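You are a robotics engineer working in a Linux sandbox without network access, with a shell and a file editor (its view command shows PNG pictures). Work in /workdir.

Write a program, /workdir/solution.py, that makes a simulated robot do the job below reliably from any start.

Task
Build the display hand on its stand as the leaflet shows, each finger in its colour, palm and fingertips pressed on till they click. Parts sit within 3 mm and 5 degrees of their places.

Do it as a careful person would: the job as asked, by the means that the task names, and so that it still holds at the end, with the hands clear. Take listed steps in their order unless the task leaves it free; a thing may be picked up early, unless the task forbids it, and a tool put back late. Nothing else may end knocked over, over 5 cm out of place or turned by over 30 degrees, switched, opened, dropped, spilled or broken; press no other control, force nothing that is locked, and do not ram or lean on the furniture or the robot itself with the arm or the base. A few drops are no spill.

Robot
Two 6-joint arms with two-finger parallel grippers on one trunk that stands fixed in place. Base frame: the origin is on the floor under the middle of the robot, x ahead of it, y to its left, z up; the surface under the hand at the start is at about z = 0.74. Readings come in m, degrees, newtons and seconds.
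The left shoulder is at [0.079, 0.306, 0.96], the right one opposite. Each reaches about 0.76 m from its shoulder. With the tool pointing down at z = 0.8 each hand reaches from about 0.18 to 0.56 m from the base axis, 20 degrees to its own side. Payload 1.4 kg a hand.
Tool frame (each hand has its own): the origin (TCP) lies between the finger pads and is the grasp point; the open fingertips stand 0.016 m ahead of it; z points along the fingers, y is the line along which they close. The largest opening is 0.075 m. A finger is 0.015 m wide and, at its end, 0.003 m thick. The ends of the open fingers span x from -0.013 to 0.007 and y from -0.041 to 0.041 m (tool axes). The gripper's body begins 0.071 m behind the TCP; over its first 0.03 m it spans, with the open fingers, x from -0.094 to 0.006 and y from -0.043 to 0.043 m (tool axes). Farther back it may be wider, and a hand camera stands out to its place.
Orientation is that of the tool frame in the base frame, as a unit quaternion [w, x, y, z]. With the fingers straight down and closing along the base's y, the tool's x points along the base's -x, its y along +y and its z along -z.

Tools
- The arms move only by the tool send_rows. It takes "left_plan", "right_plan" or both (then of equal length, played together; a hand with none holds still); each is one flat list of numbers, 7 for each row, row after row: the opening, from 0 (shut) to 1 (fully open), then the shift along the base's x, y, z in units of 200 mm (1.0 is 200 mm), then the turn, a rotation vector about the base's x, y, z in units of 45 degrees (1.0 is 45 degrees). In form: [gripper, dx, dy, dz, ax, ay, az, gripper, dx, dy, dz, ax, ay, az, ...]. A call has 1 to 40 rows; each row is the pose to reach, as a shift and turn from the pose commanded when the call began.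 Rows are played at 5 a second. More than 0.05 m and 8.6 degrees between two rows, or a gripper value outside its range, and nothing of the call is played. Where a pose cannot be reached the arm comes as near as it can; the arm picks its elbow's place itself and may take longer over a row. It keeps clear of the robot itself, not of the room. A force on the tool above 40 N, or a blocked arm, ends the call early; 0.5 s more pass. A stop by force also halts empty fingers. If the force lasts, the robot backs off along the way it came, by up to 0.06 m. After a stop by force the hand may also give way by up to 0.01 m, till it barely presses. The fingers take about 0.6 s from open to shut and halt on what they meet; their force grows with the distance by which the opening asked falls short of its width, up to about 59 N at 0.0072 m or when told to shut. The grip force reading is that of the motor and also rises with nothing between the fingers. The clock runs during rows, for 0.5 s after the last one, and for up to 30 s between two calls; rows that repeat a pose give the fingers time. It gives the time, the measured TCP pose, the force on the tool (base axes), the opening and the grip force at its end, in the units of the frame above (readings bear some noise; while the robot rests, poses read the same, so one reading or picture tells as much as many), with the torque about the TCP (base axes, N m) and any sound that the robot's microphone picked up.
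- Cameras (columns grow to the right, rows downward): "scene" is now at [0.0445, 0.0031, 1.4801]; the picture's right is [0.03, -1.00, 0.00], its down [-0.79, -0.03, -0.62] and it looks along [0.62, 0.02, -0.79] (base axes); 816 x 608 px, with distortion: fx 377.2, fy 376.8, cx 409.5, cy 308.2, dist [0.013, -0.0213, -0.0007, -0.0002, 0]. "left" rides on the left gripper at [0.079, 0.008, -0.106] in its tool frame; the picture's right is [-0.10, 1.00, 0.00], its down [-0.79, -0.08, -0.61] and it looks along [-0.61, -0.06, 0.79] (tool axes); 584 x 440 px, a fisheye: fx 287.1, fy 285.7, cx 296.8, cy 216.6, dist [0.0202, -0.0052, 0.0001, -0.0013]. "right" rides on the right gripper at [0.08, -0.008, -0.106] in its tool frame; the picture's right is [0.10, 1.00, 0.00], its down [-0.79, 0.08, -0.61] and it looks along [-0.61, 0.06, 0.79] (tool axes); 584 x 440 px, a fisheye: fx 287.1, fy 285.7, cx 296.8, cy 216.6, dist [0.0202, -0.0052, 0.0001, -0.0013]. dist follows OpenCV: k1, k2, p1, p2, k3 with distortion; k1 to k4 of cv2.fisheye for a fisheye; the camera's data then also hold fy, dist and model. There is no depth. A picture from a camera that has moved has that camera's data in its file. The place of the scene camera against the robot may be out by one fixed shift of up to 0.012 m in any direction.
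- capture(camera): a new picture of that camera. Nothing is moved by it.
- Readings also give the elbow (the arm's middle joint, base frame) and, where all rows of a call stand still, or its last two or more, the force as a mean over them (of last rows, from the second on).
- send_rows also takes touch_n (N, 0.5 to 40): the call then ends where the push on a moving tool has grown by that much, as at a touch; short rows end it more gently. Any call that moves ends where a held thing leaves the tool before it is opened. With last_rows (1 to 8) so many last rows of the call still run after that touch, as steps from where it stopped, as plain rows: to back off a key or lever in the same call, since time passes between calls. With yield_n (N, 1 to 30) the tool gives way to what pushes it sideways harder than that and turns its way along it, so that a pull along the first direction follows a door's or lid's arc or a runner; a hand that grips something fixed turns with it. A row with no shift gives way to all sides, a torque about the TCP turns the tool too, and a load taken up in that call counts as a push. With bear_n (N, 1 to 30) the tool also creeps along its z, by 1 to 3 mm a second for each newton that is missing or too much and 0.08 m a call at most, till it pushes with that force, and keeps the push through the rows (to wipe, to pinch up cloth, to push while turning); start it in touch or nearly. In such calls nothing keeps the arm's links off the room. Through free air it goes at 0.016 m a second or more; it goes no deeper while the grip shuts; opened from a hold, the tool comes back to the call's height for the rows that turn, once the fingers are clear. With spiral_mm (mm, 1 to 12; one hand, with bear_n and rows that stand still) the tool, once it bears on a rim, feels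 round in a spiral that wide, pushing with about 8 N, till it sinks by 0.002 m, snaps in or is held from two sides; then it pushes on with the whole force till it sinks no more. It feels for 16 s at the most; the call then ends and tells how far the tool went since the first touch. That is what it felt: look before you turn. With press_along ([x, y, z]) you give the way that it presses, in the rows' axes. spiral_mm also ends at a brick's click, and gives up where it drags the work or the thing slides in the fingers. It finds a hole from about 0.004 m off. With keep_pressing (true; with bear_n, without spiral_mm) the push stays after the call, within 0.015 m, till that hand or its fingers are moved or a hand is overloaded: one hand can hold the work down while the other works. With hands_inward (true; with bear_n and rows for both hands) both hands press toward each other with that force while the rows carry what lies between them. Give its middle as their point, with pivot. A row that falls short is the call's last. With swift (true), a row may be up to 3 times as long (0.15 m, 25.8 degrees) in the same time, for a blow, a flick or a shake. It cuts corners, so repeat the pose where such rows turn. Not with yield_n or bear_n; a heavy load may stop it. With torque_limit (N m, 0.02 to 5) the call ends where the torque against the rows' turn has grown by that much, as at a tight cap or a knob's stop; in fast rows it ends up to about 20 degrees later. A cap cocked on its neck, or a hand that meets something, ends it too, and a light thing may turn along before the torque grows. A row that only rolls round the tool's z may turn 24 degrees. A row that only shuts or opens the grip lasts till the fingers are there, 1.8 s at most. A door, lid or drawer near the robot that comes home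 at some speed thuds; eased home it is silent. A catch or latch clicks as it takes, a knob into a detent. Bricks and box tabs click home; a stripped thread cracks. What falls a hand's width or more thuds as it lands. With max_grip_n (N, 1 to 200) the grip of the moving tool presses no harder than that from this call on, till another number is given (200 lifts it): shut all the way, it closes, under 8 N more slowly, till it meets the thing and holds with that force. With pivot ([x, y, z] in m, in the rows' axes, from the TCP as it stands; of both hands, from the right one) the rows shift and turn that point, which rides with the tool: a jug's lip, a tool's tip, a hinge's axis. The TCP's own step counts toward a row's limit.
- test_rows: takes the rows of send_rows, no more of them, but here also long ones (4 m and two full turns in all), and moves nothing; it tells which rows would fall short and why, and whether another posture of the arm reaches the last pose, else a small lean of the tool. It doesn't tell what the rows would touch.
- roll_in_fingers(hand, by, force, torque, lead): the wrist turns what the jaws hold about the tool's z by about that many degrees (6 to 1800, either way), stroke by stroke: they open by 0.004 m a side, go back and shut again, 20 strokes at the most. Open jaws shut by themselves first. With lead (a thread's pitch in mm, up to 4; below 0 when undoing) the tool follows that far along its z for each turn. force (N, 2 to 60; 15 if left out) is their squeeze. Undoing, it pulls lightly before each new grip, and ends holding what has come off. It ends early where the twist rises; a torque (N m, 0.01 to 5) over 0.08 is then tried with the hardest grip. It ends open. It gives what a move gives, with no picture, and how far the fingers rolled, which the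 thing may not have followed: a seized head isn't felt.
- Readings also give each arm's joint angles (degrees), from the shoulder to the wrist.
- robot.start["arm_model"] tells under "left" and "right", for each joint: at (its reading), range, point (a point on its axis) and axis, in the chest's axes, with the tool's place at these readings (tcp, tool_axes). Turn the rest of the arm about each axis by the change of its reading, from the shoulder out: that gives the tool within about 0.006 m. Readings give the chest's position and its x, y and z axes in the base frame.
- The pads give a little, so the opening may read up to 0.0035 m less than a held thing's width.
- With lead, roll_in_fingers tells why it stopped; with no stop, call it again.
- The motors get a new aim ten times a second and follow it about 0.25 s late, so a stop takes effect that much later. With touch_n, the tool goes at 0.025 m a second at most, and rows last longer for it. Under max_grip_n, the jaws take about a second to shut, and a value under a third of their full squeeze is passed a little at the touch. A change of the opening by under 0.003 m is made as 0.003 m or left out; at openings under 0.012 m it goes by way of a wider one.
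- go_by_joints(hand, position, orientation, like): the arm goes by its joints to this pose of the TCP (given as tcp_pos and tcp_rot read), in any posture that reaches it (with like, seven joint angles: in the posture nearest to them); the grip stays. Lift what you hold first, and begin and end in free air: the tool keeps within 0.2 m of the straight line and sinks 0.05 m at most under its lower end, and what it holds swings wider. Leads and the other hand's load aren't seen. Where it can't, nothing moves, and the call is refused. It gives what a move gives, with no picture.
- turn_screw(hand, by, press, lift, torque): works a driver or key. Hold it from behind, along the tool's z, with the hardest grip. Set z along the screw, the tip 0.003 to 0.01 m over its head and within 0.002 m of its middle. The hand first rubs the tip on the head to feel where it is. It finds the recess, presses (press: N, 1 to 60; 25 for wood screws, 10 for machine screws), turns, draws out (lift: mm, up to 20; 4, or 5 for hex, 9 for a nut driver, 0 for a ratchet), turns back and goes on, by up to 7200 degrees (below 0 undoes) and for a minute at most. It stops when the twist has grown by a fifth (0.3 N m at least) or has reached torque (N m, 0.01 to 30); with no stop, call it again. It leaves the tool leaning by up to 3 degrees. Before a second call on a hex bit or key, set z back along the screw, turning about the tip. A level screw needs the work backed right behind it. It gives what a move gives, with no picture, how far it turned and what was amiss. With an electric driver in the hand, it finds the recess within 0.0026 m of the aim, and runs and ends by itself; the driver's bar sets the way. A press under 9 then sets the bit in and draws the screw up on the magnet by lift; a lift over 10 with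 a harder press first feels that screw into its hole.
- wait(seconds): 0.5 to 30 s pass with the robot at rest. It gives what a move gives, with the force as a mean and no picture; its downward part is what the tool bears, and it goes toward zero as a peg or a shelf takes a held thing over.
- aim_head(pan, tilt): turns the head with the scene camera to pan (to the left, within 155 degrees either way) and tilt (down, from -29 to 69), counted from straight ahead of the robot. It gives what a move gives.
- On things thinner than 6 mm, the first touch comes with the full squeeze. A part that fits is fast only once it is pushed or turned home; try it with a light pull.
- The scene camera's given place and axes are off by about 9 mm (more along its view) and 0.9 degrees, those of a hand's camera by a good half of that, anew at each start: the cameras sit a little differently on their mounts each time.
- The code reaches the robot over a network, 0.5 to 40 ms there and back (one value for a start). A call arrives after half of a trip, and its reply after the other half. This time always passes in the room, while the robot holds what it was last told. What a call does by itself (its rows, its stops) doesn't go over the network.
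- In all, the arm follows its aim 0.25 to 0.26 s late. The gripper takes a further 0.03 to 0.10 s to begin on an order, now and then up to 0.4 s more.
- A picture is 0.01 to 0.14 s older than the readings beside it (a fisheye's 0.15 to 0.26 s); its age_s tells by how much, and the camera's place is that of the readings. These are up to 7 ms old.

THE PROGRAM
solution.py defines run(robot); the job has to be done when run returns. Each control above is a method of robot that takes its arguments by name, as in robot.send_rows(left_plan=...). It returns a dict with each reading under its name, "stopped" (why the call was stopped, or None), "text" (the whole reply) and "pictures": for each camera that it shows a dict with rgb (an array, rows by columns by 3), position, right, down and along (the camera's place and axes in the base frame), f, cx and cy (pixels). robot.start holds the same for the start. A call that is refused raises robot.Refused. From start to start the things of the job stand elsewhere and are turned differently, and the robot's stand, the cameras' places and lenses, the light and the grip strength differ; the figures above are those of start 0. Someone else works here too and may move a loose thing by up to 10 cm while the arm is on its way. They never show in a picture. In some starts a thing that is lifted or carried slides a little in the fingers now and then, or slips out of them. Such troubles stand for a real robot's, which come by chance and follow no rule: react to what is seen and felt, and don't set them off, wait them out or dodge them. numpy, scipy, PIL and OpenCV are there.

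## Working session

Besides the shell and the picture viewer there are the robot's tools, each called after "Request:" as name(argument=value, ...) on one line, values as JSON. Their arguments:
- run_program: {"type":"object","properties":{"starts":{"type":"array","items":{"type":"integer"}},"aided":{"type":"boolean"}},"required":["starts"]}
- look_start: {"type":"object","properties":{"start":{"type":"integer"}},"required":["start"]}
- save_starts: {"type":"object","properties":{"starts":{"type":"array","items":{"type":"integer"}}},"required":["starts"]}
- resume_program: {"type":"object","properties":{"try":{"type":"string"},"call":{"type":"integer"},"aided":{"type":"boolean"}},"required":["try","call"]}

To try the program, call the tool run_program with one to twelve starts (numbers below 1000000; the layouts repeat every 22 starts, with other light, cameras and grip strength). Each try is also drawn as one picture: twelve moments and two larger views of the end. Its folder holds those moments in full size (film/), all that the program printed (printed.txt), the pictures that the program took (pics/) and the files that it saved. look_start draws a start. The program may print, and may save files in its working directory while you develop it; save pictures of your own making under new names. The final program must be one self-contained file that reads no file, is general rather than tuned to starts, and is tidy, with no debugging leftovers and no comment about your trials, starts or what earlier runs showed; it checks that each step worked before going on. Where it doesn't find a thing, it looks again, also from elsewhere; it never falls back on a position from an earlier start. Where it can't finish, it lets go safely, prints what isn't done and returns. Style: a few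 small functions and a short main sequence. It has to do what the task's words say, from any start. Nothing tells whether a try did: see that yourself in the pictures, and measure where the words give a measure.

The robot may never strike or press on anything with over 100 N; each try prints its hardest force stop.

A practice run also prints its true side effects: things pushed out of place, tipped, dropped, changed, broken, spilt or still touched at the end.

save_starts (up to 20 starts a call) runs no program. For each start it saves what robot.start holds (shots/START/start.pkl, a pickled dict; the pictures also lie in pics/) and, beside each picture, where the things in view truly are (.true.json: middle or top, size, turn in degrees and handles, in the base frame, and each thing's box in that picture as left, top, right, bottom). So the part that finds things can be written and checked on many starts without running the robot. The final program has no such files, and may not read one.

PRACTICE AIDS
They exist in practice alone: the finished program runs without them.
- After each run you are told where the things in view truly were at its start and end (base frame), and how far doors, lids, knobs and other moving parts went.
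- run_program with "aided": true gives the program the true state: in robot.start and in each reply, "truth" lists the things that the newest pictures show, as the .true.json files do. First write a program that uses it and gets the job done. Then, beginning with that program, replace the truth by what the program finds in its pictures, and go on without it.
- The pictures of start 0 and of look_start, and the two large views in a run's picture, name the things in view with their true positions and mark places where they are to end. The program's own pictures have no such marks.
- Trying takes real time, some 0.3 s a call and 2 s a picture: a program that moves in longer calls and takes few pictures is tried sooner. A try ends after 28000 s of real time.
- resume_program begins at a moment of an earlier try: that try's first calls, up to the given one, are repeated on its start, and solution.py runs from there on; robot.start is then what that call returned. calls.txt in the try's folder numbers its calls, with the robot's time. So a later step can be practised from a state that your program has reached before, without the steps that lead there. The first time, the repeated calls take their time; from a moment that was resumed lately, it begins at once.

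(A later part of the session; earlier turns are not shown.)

```bash
cd /workdir && cat src/c_move.py src/d_plan.py
```

```text
# ---------------------------------------------------------------- clearance

def stacked_planes(solids):
    most = max(len(solid.planes) for solid in solids)
    return np.array([np.resize(solid.planes, (most, 4)) for solid in solids], np.float32)


TOOL_PLANES = stacked_planes(FINGER_SOLIDS[1] + GRIPPER_SOLIDS)
BODY_CORNERS = np.vstack([solid.corners for solid in GRIPPER_SOLIDS])
FINGER_CORNERS = np.vstack([solid.corners for solid in FINGER_SOLIDS[1] + FINGER_SOLIDS[-1]])


def clearance(T, width, cloud, margin=0.0):
    """How near a tool at T comes to a cloud of points, up to 30 mm; all but the fingers count margin nearer."""
    local = (cloud - T[:3, 3]) @ T[:3, :3]
    local[:, 1] = abs(local[:, 1])
    local = local[(local[:, 1] < 0.09) & (abs(local[:, 0]) < 0.13) & (local[:, 2] < 0.046)].astype(np.float32)
    if not len(local):
        return 0.03
    planes, fingers = TOOL_PLANES.copy(), len(FINGER_PIECES)
    planes[:fingers, :, 3] -= planes[:fingers, :, 1] * width / 2
    planes[fingers:, :, 3] -= margin
    return min((planes[..., :3] @ local.T + planes[..., 3:]).max(1).min(), 0.03)


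def height_over_table(T, margin=0.0):
    return min((FINGER_CORNERS @ T[2, :3]).min(), (BODY_CORNERS @ T[2, :3]).min() - margin) + T[2, 3] - TABLE


def link_clearance(points, cloud):
    """How near the wrist and forearm come to a cloud of points."""
    middles = np.array([points[4], points[3], 0.7 * points[3] + 0.3 * points[2]])
    high = cloud[cloud[:, 2] > middles[:, 2].min() - 0.08]
    return np.linalg.norm(high[:, None] - middles, axis=2).min(initial=0.08) - 0.05


def raised(T, height):
    return frame(height * UP) @ T


# ---------------------------------------------------------------- moving

class Stuck(Exception):
    """The job can't go on."""


class Slipped(Exception):
    """A held thing has left the fingers."""


class Arm:
    """Moves one arm through joint angles, allowing for its joints' friction and give."""
    LAG = np.radians([0.17, 0.39, 0.35, 0.26, 0.27, 0.27])
    GIVE = ArmModel.FLEX + 1 / np.array([80, 80, 80, 11, 11, 11])

    def __init__(self, robot, world, hand):
        self.robot, self.world, self.hand, self.model = robot, world, hand, world.arms[hand]
        self.aim, self.opening, self.load, self.span, self.clicked = self.model.q, OPEN, None, 0, False
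        self.parking = np.radians([75 * SIDE[hand], -5, 100, 65, 0, 0])

    def read(self, name):
        return self.world.reading[f"{self.hand}_{name}"]

    def pose(self):
        return self.model.pose()

    def reach(self, T, spare=3 * DEG):
        """The joint readings for a true tool pose, or None if it lies too near the arm's limits."""
        q = self.model.readings_for(T, exact=False)
        return q if q is not None and (q > LOWEST + spare).all() and (q < HIGHEST - spare).all() and q[2] > 25 * DEG else None

    def send(self, path, rest=1, step=0.03):
        """Plays a path of joint aims as rows; true if all were played."""
        aims = [self.aim]
        for q in path:
            aims += list(np.linspace(aims[-1], q, self.steps(aims[-1], q, step) + 1)[1:])
        aims += aims[-1:] * rest
        for first in range(0, len(aims) - 1, 24):
            start, *poses = (forward(self.hand, q)[0] for q in aims[first:first + 25])
            rows = [(self.opening / OPEN, *(T - start)[:3, 3] / 0.2, *rotvec(T @ inverse(start)) / (45 * DEG)) for T in poses]
            reply = self.robot.send_rows(**{self.hand + "_plan": np.ravel(rows).tolist()})
            self.world.take(reply)
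            self.clicked |= "snap" in reply["text"] or "click" in reply["text"]
            whole = not (reply["stopped"] or "short" in reply["text"] or "out of reach" in reply["text"])
            self.aim = aims[first + len(rows)] if whole else self.model.q
            if self.load and self.read("width") < self.span / 2:
                raise Slipped
            if not whole:
                return False
        return True

    def follow(self, path, step):
        """Goes through free air along joint readings and ends at rest on the last."""
        motion = path[-1] - ([self.model.q] + list(path))[-2]
        lead = np.where(abs(motion) > 0.05 * DEG, self.LAG * np.sign(motion), self.aim - self.model.q)
        if not self.send(list(path[:-1]) + [path[-1] + lead], 1, step):
            return False
        self.model.came_from(path[-1] - motion)
        self.aim = self.model.q + np.clip(self.aim - self.model.q, -4 * self.LAG, 4 * self.LAG)
        return True

    def steps(self, a, b, step):
        poses = [forward(self.hand, q)[0] for q in np.linspace(a, b, 5)]
        shares = [max(np.linalg.norm((B - A)[:3, 3]) / step, np.linalg.norm(rotvec(B @ inverse(A))) / (7 * DEG))
                  for A, B in zip(poses, poses[1:])]
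        return max(1, int(np.ceil(4 * max(shares))))

    def line(self, T, step=0.015):
        """Goes straight to a true tool pose."""
        start = self.pose()
        shift, spin = (T - start)[:3, 3], rotvec(T @ inverse(start))
        shares = np.linspace(0, 1, int(np.linalg.norm(shift) / step) + 2)[1:]
        path = [self.model.readings_for(frame(start[:3, 3] + s * shift, turn(*s * spin) @ start[:3, :3])) for s in shares]
        path = [np.clip(q, LOWEST, HIGHEST) for q in itertools.takewhile(lambda q: q is not None, path)]
        return bool(path) and self.follow(path, 1.5 * step) and len(path) == len(shares)

    def levers(self, point):
        """How a point in the room moves with each joint."""
        _, points, axes = forward(self.hand, self.model.q + self.model.slack(self.model.torque, self.model.sides))
        return np.cross(axes @ self.model.footing()[:3, :3].T, point - apply(self.model.footing(), points))

    def shift(self, change):
        """Turns some joints a little while friction holds the others."""
        q, sign = self.model.q, np.sign(change)
        gap = self.aim - q
        return self.send([q + np.where(sign, change + sign * np.maximum(self.LAG, sign * gap), 0.6 * gap)])

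    def nudge(self, point, target, within, dipping=False):
        """Brings a point of the tool to a target by the fewest and finest joints; true if it was there already.

        With dipping it only has to be where the shoulder alone would lower it onto the target.
        """
        for tries in range(4):
            here = apply(self.pose(), point)
            levers = self.levers(here)
            flatten = np.eye(3) - np.outer(levers[1], UP) / levers[1, 2] * dipping
            miss, offers = flatten @ (target - here), []
            if np.linalg.norm(miss) < within:
                break
            for joints in (list(c) for n in (1, 2, 3) for c in itertools.combinations(range(6), n)):
                A, change = np.vstack([flatten @ levers[joints].T, 0.2 * levers[joints, 2], 0.015 * np.eye(len(joints))]), np.zeros(6)
                change[joints], residual = np.linalg.lstsq(A, np.pad(miss, (0, len(A) - 3)), rcond=None)[:2]
                offers.append((residual.sum() + np.square(A * 0.13 * DEG).sum(), change))
            self.shift(min(offers, key=lambda offer: offer[0])[1])
        return tries == 0

    def dip(self, point, depth):
        """Lowers a point of the tool by the shoulder alone, which hardly lets it stray."""
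        return self.shift(-depth / self.levers(apply(self.pose(), point))[1, 2] * (np.arange(6) == 1))

    def press(self, point, forces):
        """Gives pushes straight down at a point of the tool, each harder than the last, till a click is heard."""
        self.clicked = False
        for force in forces:
            start, give = self.model.q, self.GIVE * -self.levers(apply(self.pose(), point))[:, 2]
            whole = self.send([start + share * give for share in (0.9 * force, force, 0.97 * force, 1.5)], 0, 0.025)
            if self.clicked or not whole:
                break
        return self.clicked

    def grip(self, opening):
        self.opening = float(np.clip(opening, 0, OPEN))
        self.send([self.aim])

    def pick(self, thing, point, width):
        """Shuts the fingers on a point of a thing, which is the load from then on if the width is right."""
        self.grip(0)
        self.span = self.read("width")
        if 0.6 * width < self.span < width + 4 * MM:
            held = inverse(self.pose()) @ thing.pose()
            held[1, 3] -= apply(held, point)[1]
            thing.put(self.model, held, [1, 0.3, 1, 1, 2, 1], apply(held, point))
            self.load, thing.lost = thing, False

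    def release(self, play):
        self.load = None
        self.grip(self.span + play)

    def rise(self, height):
        self.line(raised(self.pose(), height))

    def room(self, q, cloud):
        """The clearance of the arm and its load at some joint readings."""
        T, points, _ = forward(self.hand, q + self.model.slack(0, 0))
        T, points = self.model.footing() @ T, apply(self.model.footing(), points)
        room = min(clearance(T, max(self.opening, self.read("width")), cloud), height_over_table(T), link_clearance(points, cloud))
        if self.load:
            held = T @ self.load.local()
            near = apply(inverse(held), cloud)
            near = near[np.linalg.norm(near, axis=1) < self.load.height + 0.1]
            room = min([room, apply(held, self.load.skin)[:, 2].min() - TABLE]
                       + [solid.distances(near).max(1).min(initial=1) for solid in self.load.solids[:2]])
        return room

    def travel(self, goal):
        """Goes to joint readings by the shortest of some ways that lead clear over everything."""
        start, cloud = self.model.q, self.world.cloud(self.load)
        lifts = np.radians([(0, -a, b, -c, 0, 0) for a, b, c in
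                            ((0, 0, 0), (10, 0, 0), (20, 0, 0), (20, 20, 0), (20, 0, 20), (35, 10, 0), (35, 35, 0), (50, 30, 10))])
        wanted = min(0.02, self.room(start, cloud) - 1 * MM, self.room(goal, cloud) - 1 * MM)
        best = -np.inf, None
        for out, back in sorted(itertools.product(lifts, lifts), key=lambda pair: abs(np.array(pair)).sum()):
            path = [start] + [np.clip(q, LOWEST + 2 * DEG, HIGHEST - 2 * DEG) for q in (start + out, goal + back)] + [goal]
            room = np.inf
            for q in (q for a, b in zip(path, path[1:]) for q in np.linspace(a, b, int(abs(b - a).max() / (2 * DEG)) + 1)[1:]):
                room = min(room, self.room(q, cloud))
                if room <= best[0]:
                    break
            best = max(best, (room, path), key=lambda way: way[0])
            if room >= wanted:
                break
        path = [q for a, q in zip(best[1], best[1][1:]) if abs(q - a).max() > 1e-6]
        return not path or self.follow(path, 0.03 if self.load else 0.045)

    def park(self):
        if abs(self.model.q - self.parking).max() > 3 * DEG:
            self.travel(self.parking)


# ---------------------------------------------------------------- planning

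GRIP_POINT = np.array([0, 0, 12 * MM])
HOVER, DRAG = 45 * MM, 70 * MM
SPINS = {spin: frame(R=turn(z=spin * DEG)) for spin in range(0, 360, 15)}
REGRIP_COST = 2.5


class Hold(NamedTuple):
    """A way to hold a thing: across an upright line at x (mm), the fingers leaning from it and, if it lies, askew."""
    x: float
    lean: int
    skew: int = 0

    def on(self, thing):
        """The tool's axes, the point between the pads and the width there, all in the thing's frame."""
        axes = turn(x=self.skew * DEG) @ tool_axes(0, self.lean * DEG)
        if not thing.round:
            top = next(foot + sum(lengths) + PIN_STUB for x, foot, lengths in DIGITS.values() if x == self.x)
            return axes, np.array([self.x, 0, top - 10]) * MM, 2 * PIN_RADIUS * MM
        height = 10 * MM if thing.colour in ("blue", "teal") else max(10 * MM, thing.height - 8 * MM)
        point = (thing.height / 2 if self.skew else height) * UP
        across = (thing.solids[0].corners - point) @ axes[:, 1]
        return axes, point + axes[:, 1] * (across.max() + across.min()) / 2, np.ptp(across)


class Grip(NamedTuple):
    """A hold by one hand; a thing that isn't round is also held at a certain spin about the gripped line."""
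    hand: str
    hold: Hold
    spin: int


class Place(NamedTuple):
    """A pose of a thing, reached straight down from rise above it; it may be let go up to spare too high."""
    T: np.ndarray
    rise: float = HOVER
    spare: float = 0
    play: float = 14 * MM


class Way(NamedTuple):
    """How a grip works out at a place: the tool's pose there, the joints above it and the height at which to let go."""
    cost: float
    place: Place
    tool: np.ndarray
    hover: np.ndarray
    height: float


class Move(NamedTuple):
    """The first leg of a thing's route, with the cost of the whole route."""
    cost: float
    thing: Thing
    grip: Grip
    take: Way
    put: Way


def holds(thing, askew=False):
    if not thing.round:
        return [Hold(x, lean) for x, _, _ in DIGITS.values() if abs(x) < 20 for lean in range(-90, 91, 10)]
    square = [Hold(0, lean) for lean in range(-90, 141 if thing.lies() else 91, 10)]
    skews = [skew for skew in range(0, 360, 30 if askew else 90) if skew % 180 and thing.lies()]
    return square + [Hold(0, lean, skew) for skew in skews for lean in (90, 115, 140)]


def posture_cost(hand, q, tool):
    """Grows near the joints' ends, near the arm's own shoulder, and with a slanting tool."""
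    margin = np.minimum(q - LOWEST, HIGHEST - q) / DEG
    apart = np.linalg.norm((apply(tool, [(0, 0, 0), (0.08, 0, -0.106), -WRIST_TO_TCP]) - shoulder(hand))[:, :2], axis=1).min()
    cramped = np.square(np.clip(1 - margin / (15, 15, 40, 15, 20, 20), 0, 1)).sum() + (max(0.21 - apart, 0) / 0.05) ** 2
    return cramped + 0.25 * (np.arccos(-tool[2, 2].clip(-1, 1)) ** 2 + 0.5 * q[4] ** 2 + 0.25 * q[5] ** 2)


def shaft(tool, width, place, cloud):
    """The least height over a place that the tool gets down to in the clear, and its clearance on the way."""
    lowest, room = None, 1
    for height in np.linspace(place.rise, 0, int(place.rise / (8 * MM)) + 2):
        T = raised(tool, height)
        here = min(clearance(T, width + place.play, cloud, 3 * MM), height_over_table(T, 2 * MM))
        if here < (3 if lowest is not None and lowest <= place.spare else 1) * MM and here < place.play / 2 - 0.6 * MM:
            break
        lowest, room = height, min(room, here)
    return lowest, room


def tool_poses(thing, hold, place, tipped):
    """By spin, the tool's poses with level jaws. If tipped, a thing that is held far aslant stands on its rim."""
    axes, point, _ = hold.on(thing)
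    tilt = np.sign(hold.lean) * np.clip(abs(hold.lean) - (45 if hold.lean > 0 else 30), 0, 20) * DEG * tipped
    line = frame((hold.x * MM, 0, 0))
    held = inverse(line) @ frame(thing.radius * abs(np.sin(tilt)) * UP, turn(y=tilt)) @ frame(point, axes) @ frame(-GRIP_POINT)
    tools = {spin: place.T @ line @ S @ held for spin, S in SPINS.items() if not (hold.skew and spin)}
    return {spin: T for spin, T in tools.items() if abs(T[2, 1]) < 0.1 and height_over_table(raised(T, place.spare)) > 0}, abs(tilt)


def ways(arms, thing, choices, place, cloud, tipped=False):
    """The best way for each grip that serves at a place."""
    cloud = np.vstack([cloud, apply(place.T, thing.skin)])
    cloud = cloud[np.linalg.norm((cloud - place.T[:3, 3])[:, :2], axis=1) < 0.25]
    found = {}
    for hold in choices:
        tools, tilt = tool_poses(thing, hold, place, tipped)
        for arm in arms:
            reached = [(spin, tool, arm.reach(tool), arm.reach(raised(tool, place.rise))) for spin, tool in tools.items()]
            reached = [(max(posture_cost(arm.hand, q, tool) for q in (low, high)), spin, tool, low, high)
                       for spin, tool, low, high in reached if low is not None and high is not None]
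            for cost, spin, tool, low, high in sorted(reached, key=lambda r: r[0]):
                grip = Grip(arm.hand, hold, None if thing.round else spin)
                if grip in found and found[grip].cost <= cost:
                    break
                height, room = shaft(tool, hold.on(thing)[2], place, cloud)
                if height is not None and height <= place.spare and link_clearance(forward(arm.hand, low)[1], cloud) > 0:
                    cost += np.clip(1 - room / (0.4 * place.play + 1 * MM), 0, 1) + 8 * height + tilt + 0.3 * bool(hold.skew)
                    if grip not in found or cost < found[grip].cost:
                        found[grip] = Way(cost, place, tool, high, height)
    return found


def cheapest(offers):
    """Keeps the cheapest way for each grip."""
    return dict(sorted(offers, key=lambda offer: -offer[1].cost))


def plan(arms, thing, goals, stops, cloud, askew=False):
    """The first move of the cheapest route of a thing to one of its goals, by way of stops if need be; or None."""
    def best():
        moves = [Move(take[g].cost + put[g].cost + thing.failures.count(g), thing, g, take[g], put[g]) for g in take if g in put]
        return min(moves, key=lambda move: move.cost, default=None)

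    take = ways(arms, thing, holds(thing, askew), Place(thing.pose()), cloud)
    choices = list(dict.fromkeys(holds(thing) + [grip.hold for grip in take]))
    put = cheapest(offer for goal in goals for offer in ways(arms, thing, choices, goal, cloud).items()) if take else {}
    if put and stops and not (best() and best().cost < REGRIP_COST):
        leave = [ways(arms, thing, choices, stop, cloud) for stop in stops]
        arrive = [ways(arms, thing, choices, stop, cloud, True) if thing.round and stop.T[2, 2] > 0.5 else w for stop, w in zip(stops, leave)]
        for _ in range(3):
            onward = [min((w[g].cost + put[g].cost for g in w if g in put), default=None) for w in leave]
            put = cheapest(list(put.items()) + [(grip, way._replace(cost=way.cost + REGRIP_COST + rest))
                                                for w, rest in zip(arrive, onward) if rest is not None for grip, way in w.items()])
    return best()


def plan_drag(arms, thing, cloud):
    """For a thing beyond a grip: an arm, the pose with its shut fingertips on the thing's top, and the pull; or None."""
    top = np.r_[thing.middle()[:2], apply(thing.pose(), thing.skin)[:, 2].max() - 3 * MM]
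    for short, lean, roll, arm in itertools.product((0, 0.3, 0.6), range(30, 63, 2), (0, 90, -90), arms):
        inward = unit((shoulder(arm.hand) - top) * (1, 1, 0))
        axes = tool_axes(heading(-inward), lean * DEG) @ turn(z=roll * DEG)
        tool = frame(top + short * thing.radius * inward, axes) @ frame(-16 * MM * UP)
        if height_over_table(tool, 2 * MM) > 0 and all(arm.reach(raised(tool, h), 0) is not None for h in (0, HOVER)):
            stages = [raised(tool, HOVER)] + [frame(share * DRAG * inward) @ tool for share in np.linspace(0, 1, 5)]
            if min(clearance(T, 2 * thing.radius, cloud, 3 * MM) for T in stages) > 3 * MM:
                return arm, tool, DRAG * inward
```

```bash
cd /workdir && cat src/e_job.py; cat mk.sh s.sh o.sh; cat dev.py
```

```text
# ---------------------------------------------------------------- the job

# Poses for the right hand from which its camera surveys the table: x, y, z, yaw, lean.
VIEWS = [(0.28, -0.32, 0.95, 0, 0), (0.32, -0.12, 0.97, 60, 5), (0.44, -0.2, 0.99, -25, 25), (0.36, -0.34, 0.94, 40, -5)]
# Where a part is tried, in mm from its pin, till it goes on.
SEARCH = [(0, 0), (0, 0), (0, 1.2), (0, -1.2), (1.2, 0), (-1.2, 0), (0, 0)]
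HAND_ROOM = box((-80, 80), (-22, 22), (55, 205))


class Seat(NamedTuple):
    """Where a part ends on its support, and how far above that it meets its pin (all in mm)."""
    part: str
    support: Thing
    x: float
    z: float
    entry: float
    clicks: bool = False

    def places(self, thing):
        tight = self.support.name == "palm"
        spare = 0 if self.clicks else self.entry - (12 if tight else 30)
        return [Place(self.support.pose() @ frame(np.array([self.x, 0, self.z]) * MM, turn(z=yaw)), (self.entry + 20) * MM,
                      spare * MM, (5 if tight else 14) * MM) for yaw in ((0,) if thing.round else (0, np.pi))]


def leaflet(things):
    """The leaflet's steps, each a list of seats."""
    stand, palm, wrist = things["stand"], things["palm"], PLATE + CUFF_HEIGHT
    steps = [[Seat(part, stand, 0, z, TENON_TOP - z, part == "palm")]
             for part, z in (("cuff", PLATE), ("wrist ring", wrist), ("palm", wrist + RING_HEIGHT))]
    steps += [[Seat(f"{kind} {colour} segment", palm, x, foot + sum(lengths[:row]), sum(lengths[row:]) + PIN_STUB)
               for colour, (x, foot, lengths) in DIGITS.items() if row < len(lengths)] for row, kind in enumerate(("long", "short"))]
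    tips = [Seat("fingertip", palm, x, foot + sum(lengths), PIN_STUB, True) for x, foot, lengths in DIGITS.values()]
    return steps + [sorted(tips, key=lambda seat: seat.z)]


class Threading:
    """Brings a held part down its pin to target, its final pose on the support."""

    def __init__(self, arm, seat, target):
        self.arm, self.thing, self.seat, self.target, self.entry = arm, arm.load, seat, target, seat.entry * MM

    def offset(self):
        return (inverse(self.seat.support.pose() @ self.target) @ self.thing.pose())[:3, 3]

    def go_to(self, height):
        self.arm.line(raised(self.seat.support.pose() @ self.target, height) @ inverse(self.thing.local()))

    def align(self, aside):
        """Corrects the part's place just over the pin by the pictures."""
        for _ in range(3):
            self.thing.unsettle(0.3)
            self.arm.world.look(self.arm.hand)
            if not self.thing.round:
                self.arm.world.look("scene")
            mouth = apply(self.seat.support.pose() @ self.target, np.r_[np.multiply(aside, MM), self.entry])
            if self.arm.nudge(self.thing.local()[:3, 3], mouth, 0.9 * MM, dipping=True):
                return

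    def attempt(self, aside, lowest):
        """True if the part went onto its pin down to lowest and, where it has to, clicked."""
        self.go_to(self.entry + 7 * MM)
        self.align(aside)
        self.arm.dip(self.thing.local()[:3, 3], self.offset()[2] - self.entry + 5 * MM)
        if self.seat.entry > PIN_STUB:
            self.go_to(max(lowest, self.entry - 15 * MM))
            if self.offset()[2] > self.entry - 6 * MM:
                return False
            self.go_to(lowest)
        return not self.seat.clicks or self.arm.press(self.thing.local()[:3, 3], (9, 17, 22, 28))


class Builder:
    """The skills of the job."""

    def __init__(self, robot):
        self.world = World(robot)
        self.things = self.world.things
        self.arms = {hand: Arm(robot, self.world, hand) for hand in SIDE}
        self.area = None

    def use(self, hand):
        """The arm of that hand, with the other one out of its way."""
        for arm in self.arms.values():
            if arm.hand != hand:
                arm.park()
        return self.arms.get(hand)

    def overview(self):
        self.use(None)
        return self.world.look("scene")

    def view(self, hand, x, y, z, yaw, lean):
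        arm = self.use(hand)
        for height in (z, z + 0.05):
            q = arm.reach(frame((x, -y * SIDE[hand], height), tool_axes(-yaw * DEG * SIDE[hand], lean * DEG)))
            if q is not None and arm.room(q, self.world.cloud()) > 0.02:
                arm.travel(q)
                return self.world.look(hand)

    def survey(self):
        """Finds the parts, and learns the arms' errors from a few views."""
        self.use(None)
        sight = self.world.sight("scene")
        self.world.fixtures = sight.upright_card()
        sight.study()
        for hand, view in itertools.product(SIDE, VIEWS):
            self.view(hand, *view)
        self.find([self.things["stand"]])
        self.area = ConvexHull([t.middle()[:2] for t in self.things.values() if t.known]).equations
        for thing in self.things.values():
            thing.may_lie = True

    def find(self, things):
        """Looks with the head and then with the hands till the place of one of these things is known."""
        def found():
            return [thing for thing in things if thing.known and not thing.lost]

        for look in [self.overview] + [partial(self.view, hand, *view) for hand, view in itertools.product(SIDE, VIEWS)] + [self.overview]:
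            if not found():
                look()
        if not found():
            raise Stuck(f"the {things[0].name} can't be found")
        return found()

    def stops(self, thing, avoiding=None):
        """Places on a few empty spots among the parts, handy for either arm or for both."""
        grid = np.mgrid[0.2:0.7:0.015, -0.6:0.6:0.015].reshape(2, -1).T
        grid = grid[(grid @ self.area[:, :2].T + self.area[:, 2]).max(1) < 0]
        room = cKDTree(self.world.cloud(thing)[:, :2]).query(grid)[0]
        for other, distance in [(self.things["stand"], 0.1)] + [(avoiding, 0.22)] * bool(avoiding):
            room = np.minimum(room, np.linalg.norm(grid - other.middle()[:2], axis=1) - distance)
        room -= abs(thing.skin[:, 0]).max()
        far = np.array([np.linalg.norm(grid - shoulder(hand)[:2], axis=1) for hand in SIDE])
        spots, free = [], room > min(0.025, room.max() / 2)
        for unhandy in (abs(far - 0.38).max(0), *abs(far - 0.38), abs(far - 0.38).max(0), *abs(far - 0.3)):
            if free.any():
                spots.append(grid[free][(np.minimum(room, 0.08) - 0.5 * unhandy)[free].argmax()])
                free &= np.linalg.norm(grid - spots[-1], axis=1) > 0.06
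        return [Place(frame(np.r_[spot, 0]) @ rest) for spot in spots for rest in thing.stop_poses()]

    def take(self, arm, move):
        """Picks a thing up; false if it isn't where it was thought to be."""
        def stayed():
            self.world.look(arm.hand)
            moved = inverse(way.place.T) @ thing.pose()
            return np.linalg.norm(moved[:3, 3]) < 5 * MM and np.linalg.norm(rotvec(moved)) < 10 * DEG

        thing, way = move.thing, move.take
        _, point, width = move.grip.hold.on(thing)
        arm.opening = min(width + way.place.play, OPEN)
        arm.travel(way.hover)
        if not stayed() or thing.lost:
            return False
        arm.line(raised(thing.pose() @ inverse(way.place.T) @ way.tool, 1 * MM))
        if stayed():
            arm.nudge(GRIP_POINT, apply(thing.pose(), point), 1.5 * MM)
            arm.pick(thing, point, width)
        if not arm.load:
            thing.failures.append(move.grip)
            thing.lost |= not arm.opening
            arm.grip(width + way.place.play)
        arm.rise(way.place.rise)
        return bool(arm.load)

    def set_down(self, arm, way, target):
        thing = arm.load
        arm.travel(way.hover)
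        thing.unsettle(1)
        self.world.look(arm.hand)
        arm.line(target @ inverse(thing.local()))
        arm.release(way.place.play)
        thing.lay(frame((thing.middle() - apply(way.place.T, thing.solids[0].middle)) * (1, 1, 0)) @ way.place.T, 3)
        arm.rise(way.place.rise)
        self.world.look(arm.hand)

    def thread(self, arm, move, seat, target):
        """Puts the held part on its seat, or back where it came from if it won't go on."""
        thing, way, threading = move.thing, move.put, Threading(arm, seat, target)
        try:
            arm.travel(way.hover)
            thing.unsettle(1)
            self.world.look(arm.hand)
            felt = any(threading.attempt(aside, way.height) for aside in SEARCH)
        except Slipped:
            felt = False
            if np.linalg.norm(threading.offset()[:2]) > 5 * MM:
                raise
        else:
            if not felt:
                thing.failures.append(move.grip)
                threading.go_to(way.place.rise)
                return self.set_down(arm, move.take, move.take.place.T)
        arm.release(way.place.play)
        thing.put(seat.support, target, [0.4, 0.4, 2, 0.5, 0.5, 0 if thing.round else 2])
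        arm.rise(way.place.rise - way.height)
        self.check(arm, thing, target, felt)

    def check(self, arm, thing, target, felt):
        """Takes a part off the list of mounted ones unless it shows on its seat, or was felt there and shows nowhere else."""
        for look in (partial(self.world.look, arm.hand), self.overview):
            if look().get(thing, 0) > 0.45 and abs(thing.local() - target)[2, 3] < 3 * MM:
                return
        thing.lost = True
        self.overview()
        if thing.lost and not felt:
            thing.drop()
        thing.lost &= not felt

    def carry(self, move, seat=None):
        """Makes one move, onto a seat or to a stop on the table."""
        arm, thing = self.use(move.grip.hand), move.thing
        target = move.put.tool @ inverse(move.take.tool) @ move.take.place.T
        on_support = inverse(seat.support.pose()) @ target if seat else None
        try:
            if self.take(arm, move):
                self.thread(arm, move, seat, on_support) if seat else self.set_down(arm, move.put, target)
        except Slipped:
            arm.release(5 * MM)
            thing.drop()
            arm.rise(20 * MM)
            self.world.robot.wait(seconds=3)

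    def drag(self, thing, arm, tool, pull):
        """Draws a thing nearer under the shut fingertips."""
        place = thing.middle()
        self.use(arm.hand).opening = 0
        arm.travel(arm.reach(raised(tool, HOVER), 0))
        self.world.look(arm.hand)
        if not thing.lost and np.linalg.norm(thing.middle() - place) < 10 * MM:
            tool = frame(thing.middle() - place) @ tool
            arm.line(tool)
            arm.line(frame(pull) @ tool, 0.008)
            arm.rise(HOVER)
            thing.lay(frame(pull / 2) @ thing.pose(), 25)
            self.world.look(arm.hand)

    def free(self, thing):
        """Gets at a thing that no grip reaches: clears away a neighbour that is in the way, or drags it nearer."""
        arms = self.arms.values()
        others = sorted((t for t in self.world.loose() if t.known and t is not thing), key=lambda t: np.linalg.norm(t.middle() - thing.middle()))
        clouds = [self.world.cloud(thing, *others[:n]) for n in range(len(others) + 1)]
        grips = [ways(arms, thing, holds(thing, True), Place(thing.pose()), cloud) for cloud in clouds]
        options = grips if grips[-1] and not grips[0] else [plan_drag(arms, thing, cloud) for cloud in clouds]
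        if options[0]:
            return self.drag(thing, *options[0])
        blocker = next((other for other, option in zip(others, options[1:]) if option), None)
        move = blocker and plan(arms, blocker, self.stops(blocker, thing), [], self.world.cloud(blocker), True)
        if not move:
            raise Stuck(f"the {thing.name} can't be reached")
        self.carry(move)

    def clear_site(self):
        """Fetches the finger parts that the finished hand would put out of reach."""
        arms, stand = self.arms.values(), self.things["stand"]
        site = np.vstack([self.world.fixtures, apply(stand.pose(), np.vstack([stand.skin, HAND_ROOM.skin(8 * MM)]))])
        for thing in [t for t in self.world.loose() if t.known and t.radius < 15 * MM and t.round]:
            for _ in range(5):
                if ways(arms, thing, holds(thing, True), Place(thing.pose()), site):
                    break
                move = plan(arms, thing, self.stops(thing), [], self.world.cloud(thing), True)
                self.carry(move) if move else self.free(thing)
                self.find([thing])

    def parts_for(self, seat):
        return self.find([thing for thing in self.world.loose() if thing.name.startswith(seat.part)])

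    def advance(self, seats):
        """Makes one move toward filling one of the seats; gives the seat if that filled it."""
        if any(thing.lost for thing in self.things.values()):
            self.overview()
        self.find([self.things["stand"]])
        for askew, seat in itertools.product((False, True), seats):
            parts = self.parts_for(seat)
            goals = seat.places(parts[0])
            for detours in (False, True):
                moves = [plan(self.arms.values(), thing, goals, self.stops(thing) * detours, self.world.cloud(thing), askew) for thing in parts]
                move = min(filter(None, moves), key=lambda m: m.cost, default=None)
                if move and (detours or move.cost < REGRIP_COST):
                    self.carry(move, seat if any(move.put.place is goal for goal in goals) else None)
                    return seat if move.thing.parent is seat.support else None
        self.free(self.parts_for(seats[0])[0])

    def do_step(self, seats):
        """Fills the seats of one step, taking each from the list once it is filled."""
        for _ in range(8 + 4 * len(seats)):
            filled = self.advance(seats)
            if filled:
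                seats.remove(filled)
            if not seats:
                return
        raise Stuck(f"the {seats[0].part} doesn't go on")

    def clear_hands(self):
        for arm in self.arms.values():
            if arm.load:
                arm.release(5 * MM)
                arm.rise(HOVER)
        self.use(None)


def run(robot):
    builder = Builder(robot)
    steps = leaflet(builder.things)
    try:
        builder.survey()
        builder.clear_site()
        for seats in steps:
            builder.do_step(seats)
    except (Stuck, robot.Refused) as trouble:
        print(f"Stopped: {trouble}. Not fitted: {', '.join(seat.part for seats in steps for seat in seats)}.")
    builder.clear_hands()
#!/bin/bash
# mk.sh [experiment.py]: builds the development solution.py
cd /workdir; cat src/*.py dbg.py shapefit.py $1 dev.py > solution.py; python3 -m py_compile solution.py
#!/bin/bash
# s.sh run...: the notable lines
for r in "$@"; do for d in /workdir/runs/$r*; do echo "== $(basename $d) seated $(grep -c SEATED $d/out.txt) $(grep '^real' $d/out.txt)"; grep -v 'heard: snap' $d/out.txt | grep -E 'MISS|SLIP|NOT TAKEN|FREE|DRAG|OVERVIEW|NOW|stop\[|!|Error|Stuck|END \[.+\]' | sed 's/  */ /g; s/\[ /[/g; s/ \]/]/g' | cut -c1-${W:-150} | head -${N:-30}; grep Stopped $d/printed.txt; done; done
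#!/bin/bash
# o.sh run [from-pattern]
f=$(ls -d /workdir/runs/$1*)/out.txt
sed -n "/${2:-^cuff}/,\$p" $f | sed 's/  */ /g; s/\[ /[/g; s/ \]/]/g' | cut -c1-${3:-170} | grep -v '^ ~\|^ \^'

# ---- development harness
import pickle,time,sys,traceback,os
def P(*a):
    with open('out.txt','a') as f: print(*a,file=f)
class Tap:
    def __init__(s,robot): s.r=robot; s.start=robot.start; s.Refused=robot.Refused; s.log=[('start',None,robot.start)]; s.n=0; s.truth=robot.start.get('truth'); s.real=0
    def __getattr__(s,name):
        def f(**kw):
            t=time.time(); r=getattr(s.r,name)(**kw); s.real+=time.time()-t; s.n+=1
            if 'truth' in r and r['truth']: s.truth=r['truth']
            s.log.append((name,kw,{k:({c:{a:b for a,b in p.items() if a!='rgb'} for c,p in v.items()} if k=='pictures' else v) for k,v in r.items()}))
            extra=[l for l in r['text'].split('\n') if l and not l.startswith(('t:','left_','right_','chest','head','stops so','stopped in')) and 'joints allow' not in l]
            if name!='capture' and (extra or r['stopped']): P('  !',s.n,r['stopped'],extra)
            return r
        return f
LOOKS=[0]; VERB=[1]; TAP=[None]; SAVE=[True]
W=[None]; _sight=World.sight
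def sight(s,*a,**k): W[0]=s; return _sight(s,*a,**k)
World.sight=sight
_study=Sight.study
def study(s,*a,**k):
    arm=s.camera.parent; pre=arm.pose() if arm else None; held=[t for t in s.things if arm and t.parent is arm]; h0=[t.local() for t in held]
    os.makedirs('snap',exist_ok=True); pickle.dump((snap(W[0]),TAP[0].n,arm.hand if arm else 'scene'),open(f'snap/{LOOKS[0]+1:03d}.pkl','wb'))
    f=_study(s,*a,**k); LOOKS[0]+=1; s.LAST=f; globals()['LAST']=s
    if SAVE[0]: os.makedirs('see',exist_ok=True); cv2.imwrite(f'see/{LOOKS[0]:03d}.jpg',draw(s),[1,85])
    if OBSERVE: collect(s,.3)
    if VERB[0]:
        d=inverse(pre)@arm.pose() if arm else np.eye(4); lost=[t.name for t in s.things if t.lost or not t.known]
        P(f'  look {LOOKS[0]} call {TAP[0].n}',arm.hand[0] if arm else 's',len(f),'min %.2f'%min(f.values(),default=0),'d %.1f %.2f'%(np.linalg.norm(d[:3,3])/MM,np.linalg.norm(rotvec(d))/DEG),
          *[f"held {f.get(t,0):.2f} d{(t.local()-T)[:3,3]/MM} {rotvec(t.local()@inverse(T))/DEG}" for t,T in zip(held,h0)],*(['lost',lost] if lost else []))
    return f
Sight.study=study; OBSERVE=False
_shift=Arm.shift
def shift(s,c):
    q=s.model.q; r=_shift(s,c)
    if VERB[0]>1: P('    shift',c/DEG,'got',(s.model.q-q)/DEG)
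    return r
Arm.shift=shift
def true_of(w,t):
    tr=TAP[0].truth
    if not tr: return None
    c=centre(t); kind={'stand':'hand stand'}.get(t.name,t.name.split()[-1] if 'tip' not in t.name else 'fingertip')
    o=[x for x in tr if kind in x['name']]
    if not o: return None
    return min(o,key=lambda x:np.linalg.norm(np.array(x['centre'])-c))
def tell(w,*ts):
    for t in ts:
        x=true_of(w,t)
        if x: P('   true',t.name,np.array(x['centre'])*1000,'yaw',x['yaw'],'tilt',x['tilt'],'z',np.array(x['foot_top_z'])*1000,'| est-true',(centre(t)-x['centre'])*1000,'tilt %.1f'%(np.arccos(np.clip(t.pose()[2,2],-1,1))/DEG))
def wrapm(cls,name,before=None,after=None):
    f=getattr(cls,name)
    def g(s,*a,**k):
        if before: before(s,*a,**k)
        try: r=f(s,*a,**k)
        except Slipped: P(f'  SLIP in {name} call',TAP[0].n); raise
        if after: after(s,r,*a,**k)
        return r
    setattr(cls,name,g)
def gs(g): return f"{g.hand[0]}{g.hold.lean}"+(f'/{g.hold.skew}' if g.hold.skew else '')
def after_carry(s,r,m,seat=None):
    t=m.thing
    if seat and t.parent is seat.support: P('  SEATED',t.name,(t.local()[:3,3]/MM-(seat.x,0,seat.z)),'call',TAP[0].n)
    else: P('  NOW',t.name,t.middle(),t.pose()[:3,2],'lost' if t.lost else '')
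    tell(s.world,t)
wrapm(Builder,'carry',lambda s,m,seat=None:P('MOVE',m.thing.name,gs(m.grip),'seat %d'%seat.x if seat else 'stop'+str(m.put.place.T[:2,3])+('up' if m.put.place.T[2,2]>.5 else 'lying'),'cost %.1f %.1f h %.0f'%(m.take.cost,m.put.cost,m.put.height/MM),'from',m.thing.middle()[:2],'call',TAP[0].n),after_carry)
wrapm(Builder,'drag',lambda s,t,a,*r:P('DRAG',t.name,a.hand,t.middle(),'call',TAP[0].n),lambda s,r,t,*a:P('  NOW',t.middle(),t.lost))
wrapm(Builder,'free',lambda s,t:P('FREE',t.name,t.middle(),'call',TAP[0].n))
wrapm(Builder,'overview',lambda s:P(' OVERVIEW',[t.name for t in s.things.values() if t.lost or not t.known]))
wrapm(Builder,'take',None,lambda s,r,a,m:P('  took' if r else '  NOT TAKEN','width',a.span))
wrapm(Threading,'attempt',None,lambda s,r,a,l:P('  in' if r else '  MISS',a,s.offset()/MM,s.arm.read('wrist_force')))
wrapm(Threading,'align',lambda s,a:globals().update(THR=s))
wrapm(Arm,'dip',None,lambda s,r,*a:P('   dip',THR.offset()/MM-(0,0,THR.seat.entry)))
wrapm(Arm,'press',lambda s,*a:globals().update(N0=TAP[0].n),lambda s,r,*a:P('   click',r,'pushes',TAP[0].n-N0))
_run=globals().get('EXPERIMENT') or run
def run(robot):
    tap=TAP[0]=Tap(robot); t0=time.time()
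    try: _run(tap); P('END',W[0] and [t.name for t in W[0].loose()])
    except Exception: P(traceback.format_exc()); print(traceback.format_exc()[-600:])
    P('real %.0f in calls %.0f calls %d looks %d'%(time.time()-t0,tap.real,tap.n,LOOKS[0])); pickle.dump(tap.log,open('log.pkl','wb'))
    if OBSERVE: pickle.dump({k:[(vars(o[0]),o[1].name,*o[2:]) for o in v] for k,v in OBS.items()},open('obs.pkl','wb'))
```

```bash
cd /workdir && sed -n 128,362p src/b_see.py
```

```text
        line = uv[:, None] + normals[:, None] * t[:, None]
        profile, member = sample(self.linear, line), sample(self.mask(colour), line)
        inner = (profile * member[..., None]).sum((0, 1)) / (member.sum() + 1e-9)
        outer = profile[:, -2:].mean(1)
        contrast = unit(inner + 1e-9) * (colour != "dark") - outer / np.sqrt((outer ** 2).sum(1, keepdims=True) + 0.01)
        level = (profile * unit(contrast + 1e-9)[:, None]).sum(2)
        fall = cv2.filter2D(level, -1, np.array([[1, 2, 2, 0, -2, -2, -1]]) / 5)[:, 3:-3]
        crests = fall[:, 1:-1] * (fall[:, 1:-1] >= np.maximum(fall[:, :-2], fall[:, 2:]))
        k = (crests * (1 - 0.4 * (t[4:-4] / (reach + 0.5)) ** 2)).argmax(1) + 1
        rows = np.arange(len(k))
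        before, peak, after = fall[rows, k - 1], fall[rows, k], fall[rows, k + 1]
        offset = t[k + 3] + np.clip((before - after) / np.minimum(before - 2 * peak + after, -1e-9) / 4, -0.5, 0.5)
        held = sample(self.mask(colour, lax=True), uv[:, None] + normals[:, None] * (offset[:, None] - (2, 3))[..., None]).max(1)
        sound = (crests[rows, k - 1] > 0.02) & (held > 0.4)
        return np.where(sound, offset - COLOURS[colour][2], np.nan)


# ---------------------------------------------------------------- the filter

class Belief:
    """Mean and covariance of the small corrections to all poses and to the arms' models."""

    def __init__(self):
        self.x, self.P = np.zeros(0), np.zeros((0, 0))

    def block(self, spread):
        first = len(self.x)
        self.x, self.P = np.pad(self.x, (0, len(spread))), np.pad(self.P, (0, len(spread)))
        self.fade(slice(first, len(self.x)), 0, spread)
        return slice(first, len(self.x))

    def fade(self, block, keep, spread):
        """Keeps a share of what is known of a block and adds noise to it."""
        self.x[block] *= keep
        self.P[block] *= keep
        self.P[:, block] *= keep
        self.P[block, block] += np.diag(np.square(spread))

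    def fuse(self, prior, H, b):
        """One Gauss-Newton step from a prior, with evidence H, b linearised at the present mean."""
        x, P = prior
        used = np.flatnonzero(np.diag(H))
        H = H[np.ix_(used, used)]
        gain = np.linalg.solve(np.eye(len(used)) + H @ P[np.ix_(used, used)], H @ P[used])
        P = P - P[:, used] @ gain
        self.P = (P + P.T) / 2
        self.x = x + self.P[:, used] @ (b[used] + H @ (self.x - x)[used])


class Node:
    """A frame that rides on a parent, or on the room; the filter corrects it about a pivot."""

    def __init__(self, belief):
        self.belief, self.block = belief, belief.block(np.zeros(6))
        self.parent, self.pivot, self.rest = None, np.eye(4), np.eye(4)

    def put(self, parent, T, spread, pivot=None):
        """Sets the frame anew in its parent's axes; spread is in mm and degrees."""
        self.parent, self.pivot = parent, frame(T[:3, 3] if pivot is None else pivot)
        self.rest = inverse(self.pivot) @ T
        self.loosen(spread, keep=0)

    def loosen(self, spread, keep=1):
        self.belief.fade(self.block, keep, np.multiply(spread, [MM] * 3 + [DEG] * 3))

    def local(self):
        x = self.belief.x[self.block]
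        return self.pivot @ frame(x[:3], turn(*x[3:])) @ self.rest

    def pose(self):
        return self.parent.pose() @ self.local() if self.parent else self.local()

    def twists(self):
        """The frame's twist in the room for each of the filter's corrections."""
        J = self.parent.twists() if self.parent else np.zeros((6, len(self.belief.x)))
        pivot = self.pivot @ frame(self.belief.x[self.block][:3])
        J[:, self.block] = adjoint(self.parent.pose() @ pivot if self.parent else pivot)
        return J


class ArmModel:
    """Where a tool truly is: its readings corrected for the base, joint offsets, flex, play and a passing rest."""
    FLEX = np.radians([0, 0.04, 0.02, 0.5, 0.7, 0])
    REST = np.radians([0.08, 0.06, 0.06, 0.12, 0.12, 0.15])

    def __init__(self, belief, hand, q):
        self.belief, self.hand, self.q, self.sides = belief, hand, q, np.zeros(6)
        self.base = belief.block([10 * MM] * 3 + [1 * DEG] * 2)
        self.errors = belief.block(np.r_[[2 * DEG] * 6, np.radians([0, 0.08, 0.1, 0.3, 0.5, 0.5]), [0.15 * DEG] * 6, self.REST])
        self.moved_to(q)

    def moved_to(self, q):
        keep = 0.9 * np.exp(-np.linalg.norm(q - self.q) / 0.4)
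        self.belief.fade(slice(self.errors.stop - 6, self.errors.stop), keep, self.REST * np.sqrt(1 - keep ** 2))
        self.q, self.torque, self.sides = q, gravity_torque(self.hand, q), self.sides_at(q)

    def came_from(self, q):
        """Notes the way by which the joints made the last stretch to their readings."""
        now, self.q = self.q, q
        self.q, self.sides = now, self.sides_at(now)

    def sides_at(self, q):
        """On which side of its play each joint lies: where gravity holds it, else behind its last motion."""
        trailing = np.clip(self.sides - (q - self.q) / (0.15 * DEG), -1, 1)
        return np.clip(trailing + gravity_torque(self.hand, q) / 0.08, -1, 1)

    def slack(self, torque, sides):
        offset, flex, play, rest = self.belief.x[self.errors].reshape(4, 6)
        return offset + (self.FLEX + flex) * torque + play * sides + rest

    def footing(self):
        x, at = self.belief.x[self.base], shoulder(self.hand)
        return frame(at + x[:3], turn(*x[3:])) @ frame(-at)

    def pose(self):
        return self.footing() @ forward(self.hand, self.q + self.slack(self.torque, self.sides))[0]

    def twists(self):
        _, points, axes = forward(self.hand, self.q + self.slack(self.torque, self.sides))
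        joints = adjoint(self.footing()) @ np.hstack([np.cross(points, axes), axes]).T
        J = np.zeros((6, len(self.belief.x)))
        J[:, self.base] = adjoint(frame(apply(self.footing(), shoulder(self.hand))))[:, :5]
        J[:, self.errors] = np.hstack([joints, joints * self.torque, joints * self.sides, joints])
        return J

    def solids(self, width, from_hand):
        """The arm's pieces and their poses; from its own hand camera only the gripper shows."""
        T, points, _ = forward(self.hand, self.q + self.slack(self.torque, self.sides))
        placed = [(solid, T @ frame([0, side * width / 2, 0])) for side in (1, -1) for solid in FINGER_SOLIDS[side]]
        placed += [(solid, T) for solid in GRIPPER_SOLIDS[:1 if from_hand else None]]
        for link, a, b in zip([] if from_hand else LINK_SOLIDS, points[1:], points[2:]):
            placed.append((link, frame(a, turn(z=heading(b - a)) @ turn(y=np.arccos(unit(b - a)[2])))))
        return [(solid, self.footing() @ T) for solid, T in placed]

    def readings_for(self, T, exact=True):
        """The joint readings at which the tool is truly at T; None beyond the arm's length."""
        q = joints_for(self.hand, inverse(self.footing()) @ T)
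        if q is None or not exact:
            return None if q is None else q - self.slack(0, 0)
        torque = gravity_torque(self.hand, q)
        return q - self.slack(torque, self.sides_at(q - self.slack(torque, self.sides)))


class Thing(Node):
    """A part of the kit. Its frame lies under its middle, with z up as it stands in the finished hand."""

    def __init__(self, belief, name, colour, solids):
        super().__init__(belief)
        self.name, self.colour, self.solids = name, colour, solids
        self.skin = np.vstack([solid.skin() for solid in solids])
        self.radius, self.height = solids[0].corners[:, 1].max(), solids[0].corners[:, 2].max()
        self.round = len(solids) == 1
        self.known = self.lost = False
        self.may_lie, self.judged_from, self.failures = colour == "blue", 0, []

    def middle(self):
        return apply(self.pose(), self.solids[0].middle)

    def lies(self):
        return bool(abs(self.pose()[2, 2]) < 0.5)

    def resting_poses(self):
        """The ways it can lie on the table with its middle over the origin."""
        yaws = np.arange(0, 360, 15 if self.round else 6) * DEG
        turns = [np.eye(3)] if self.round else [turn(z=yaw) for yaw in yaws]
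        if self.round and self.may_lie:
            turns += [turn(z=yaw) @ turn(y=np.pi / 2) for yaw in yaws]
        middle, corners = self.solids[0].middle, self.solids[0].corners
        return [frame(np.r_[-(R @ middle)[:2], TABLE - (corners @ R[2]).min()], R) for R in turns]

    def stop_poses(self):
        """The ways to set it down between two grips: upright, or lying if it lies now."""
        poses = self.resting_poses()
        return poses[:1] + poses[1::3] * self.lies() if self.round else poses[::5]

    def unsettle(self, mm):
        """Allows for its having slid by some mm: on the table, on its pin or between the fingers."""
        if self.parent is None:
            spins = min(mm * 0.04 / self.solids[0].reach, 10) * (not self.round or self.lies())
            self.loosen([mm, mm, 0, 0, 0, spins])
        elif isinstance(self.parent, Thing):
            self.loosen(np.multiply(mm, [0.1, 0.1, 1, 0.1, 0.1, 0 if self.round else 0.5]))
        else:
            self.loosen(np.multiply(mm, [1, 0.1, 1, 0.2, 2, 0.2] if self.round else [1, 0.1, 1, 0.7, 2, 0.7]))

    def lay(self, T, spread=10):
        """Takes it to rest on the table at about T."""
        self.put(None, T, [0, 0, 0.1, 0, 0, 0], apply(T, self.solids[0].middle))
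        self.unsettle(spread)
        self.known, self.lost, self.judged_from = True, False, np.inf if self.round and self.may_lie else 0

    def drop(self):
        """Takes it to have fallen to somewhere on the table."""
        self.lay(frame(self.middle() * (1, 1, 0)) @ self.resting_poses()[0])
        self.lost = True


class Sight:
    """Finds the things in one picture and corrects the filter by their outlines."""

    def __init__(self, world, picture, camera, screens):
        self.world, self.belief, self.things = world, world.belief, list(world.things.values())
        self.picture, self.camera, self.screens = picture, camera, screens
        self.fits, self.expected = {}, set()

    def solids_in_view(self):
        view = inverse(self.camera.pose())
        placed = [(thing, view @ thing.pose()) for thing in self.things if thing.known and not thing.lost]
        return [(thing, solid, T) for thing, T in placed for solid in thing.solids] + [(None, *s) for s in self.screens]

    def contour(self, thing, T, solids):
        """The unhidden part of a thing's outline at T, and what share of the whole that is."""
        pieces = [(s, self.picture.outline(apply(T, s.corners))) for s in thing.solids if not s.shiny]
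        X, uv, normals = (np.vstack(column) for column in zip(*(piece for _, piece in pieces)))
        owner = np.concatenate([np.full(len(piece[0]), thing.solids.index(s)) for s, piece in pieces])
        seen, outer = self.picture.shows(uv), np.ones(len(uv), bool)
        if seen.any():
            rays, depth = self.picture.rays(uv + 2 * normals), np.linalg.norm(X, axis=1)
            for index, solid in enumerate(thing.solids if not thing.round else []):
                outer &= (owner == index) | np.isinf(solid.entered_at(inverse(T)[:3, 3], rays @ T[:3, :3]))
            nearest, alike = np.full(len(uv), np.inf), np.zeros(len(uv), bool)
            for other, solid, S in solids:
                middle = apply(S, solid.middle)
                if other is not thing and (middle @ middle - (rays @ middle).max() ** 2) < solid.reach ** 2:
                    entry = solid.entered_at(inverse(S)[:3, 3], rays @ S[:3, :3])
                    colour = "white" if solid.shiny else other.colour if other else "dark"
                    alike[entry < nearest], nearest = colour == thing.colour, np.minimum(nearest, entry)
            seen &= ~alike & (nearest > depth + 1 * MM)
        seen &= outer
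        return X[seen], uv[seen], normals[seen], seen.sum() / max(outer.sum(), 1)

    def relative(self, thing):
        view = inverse(self.camera.pose())
        return view @ thing.pose(), adjoint(view) @ (thing.twists() - self.camera.twists())
```

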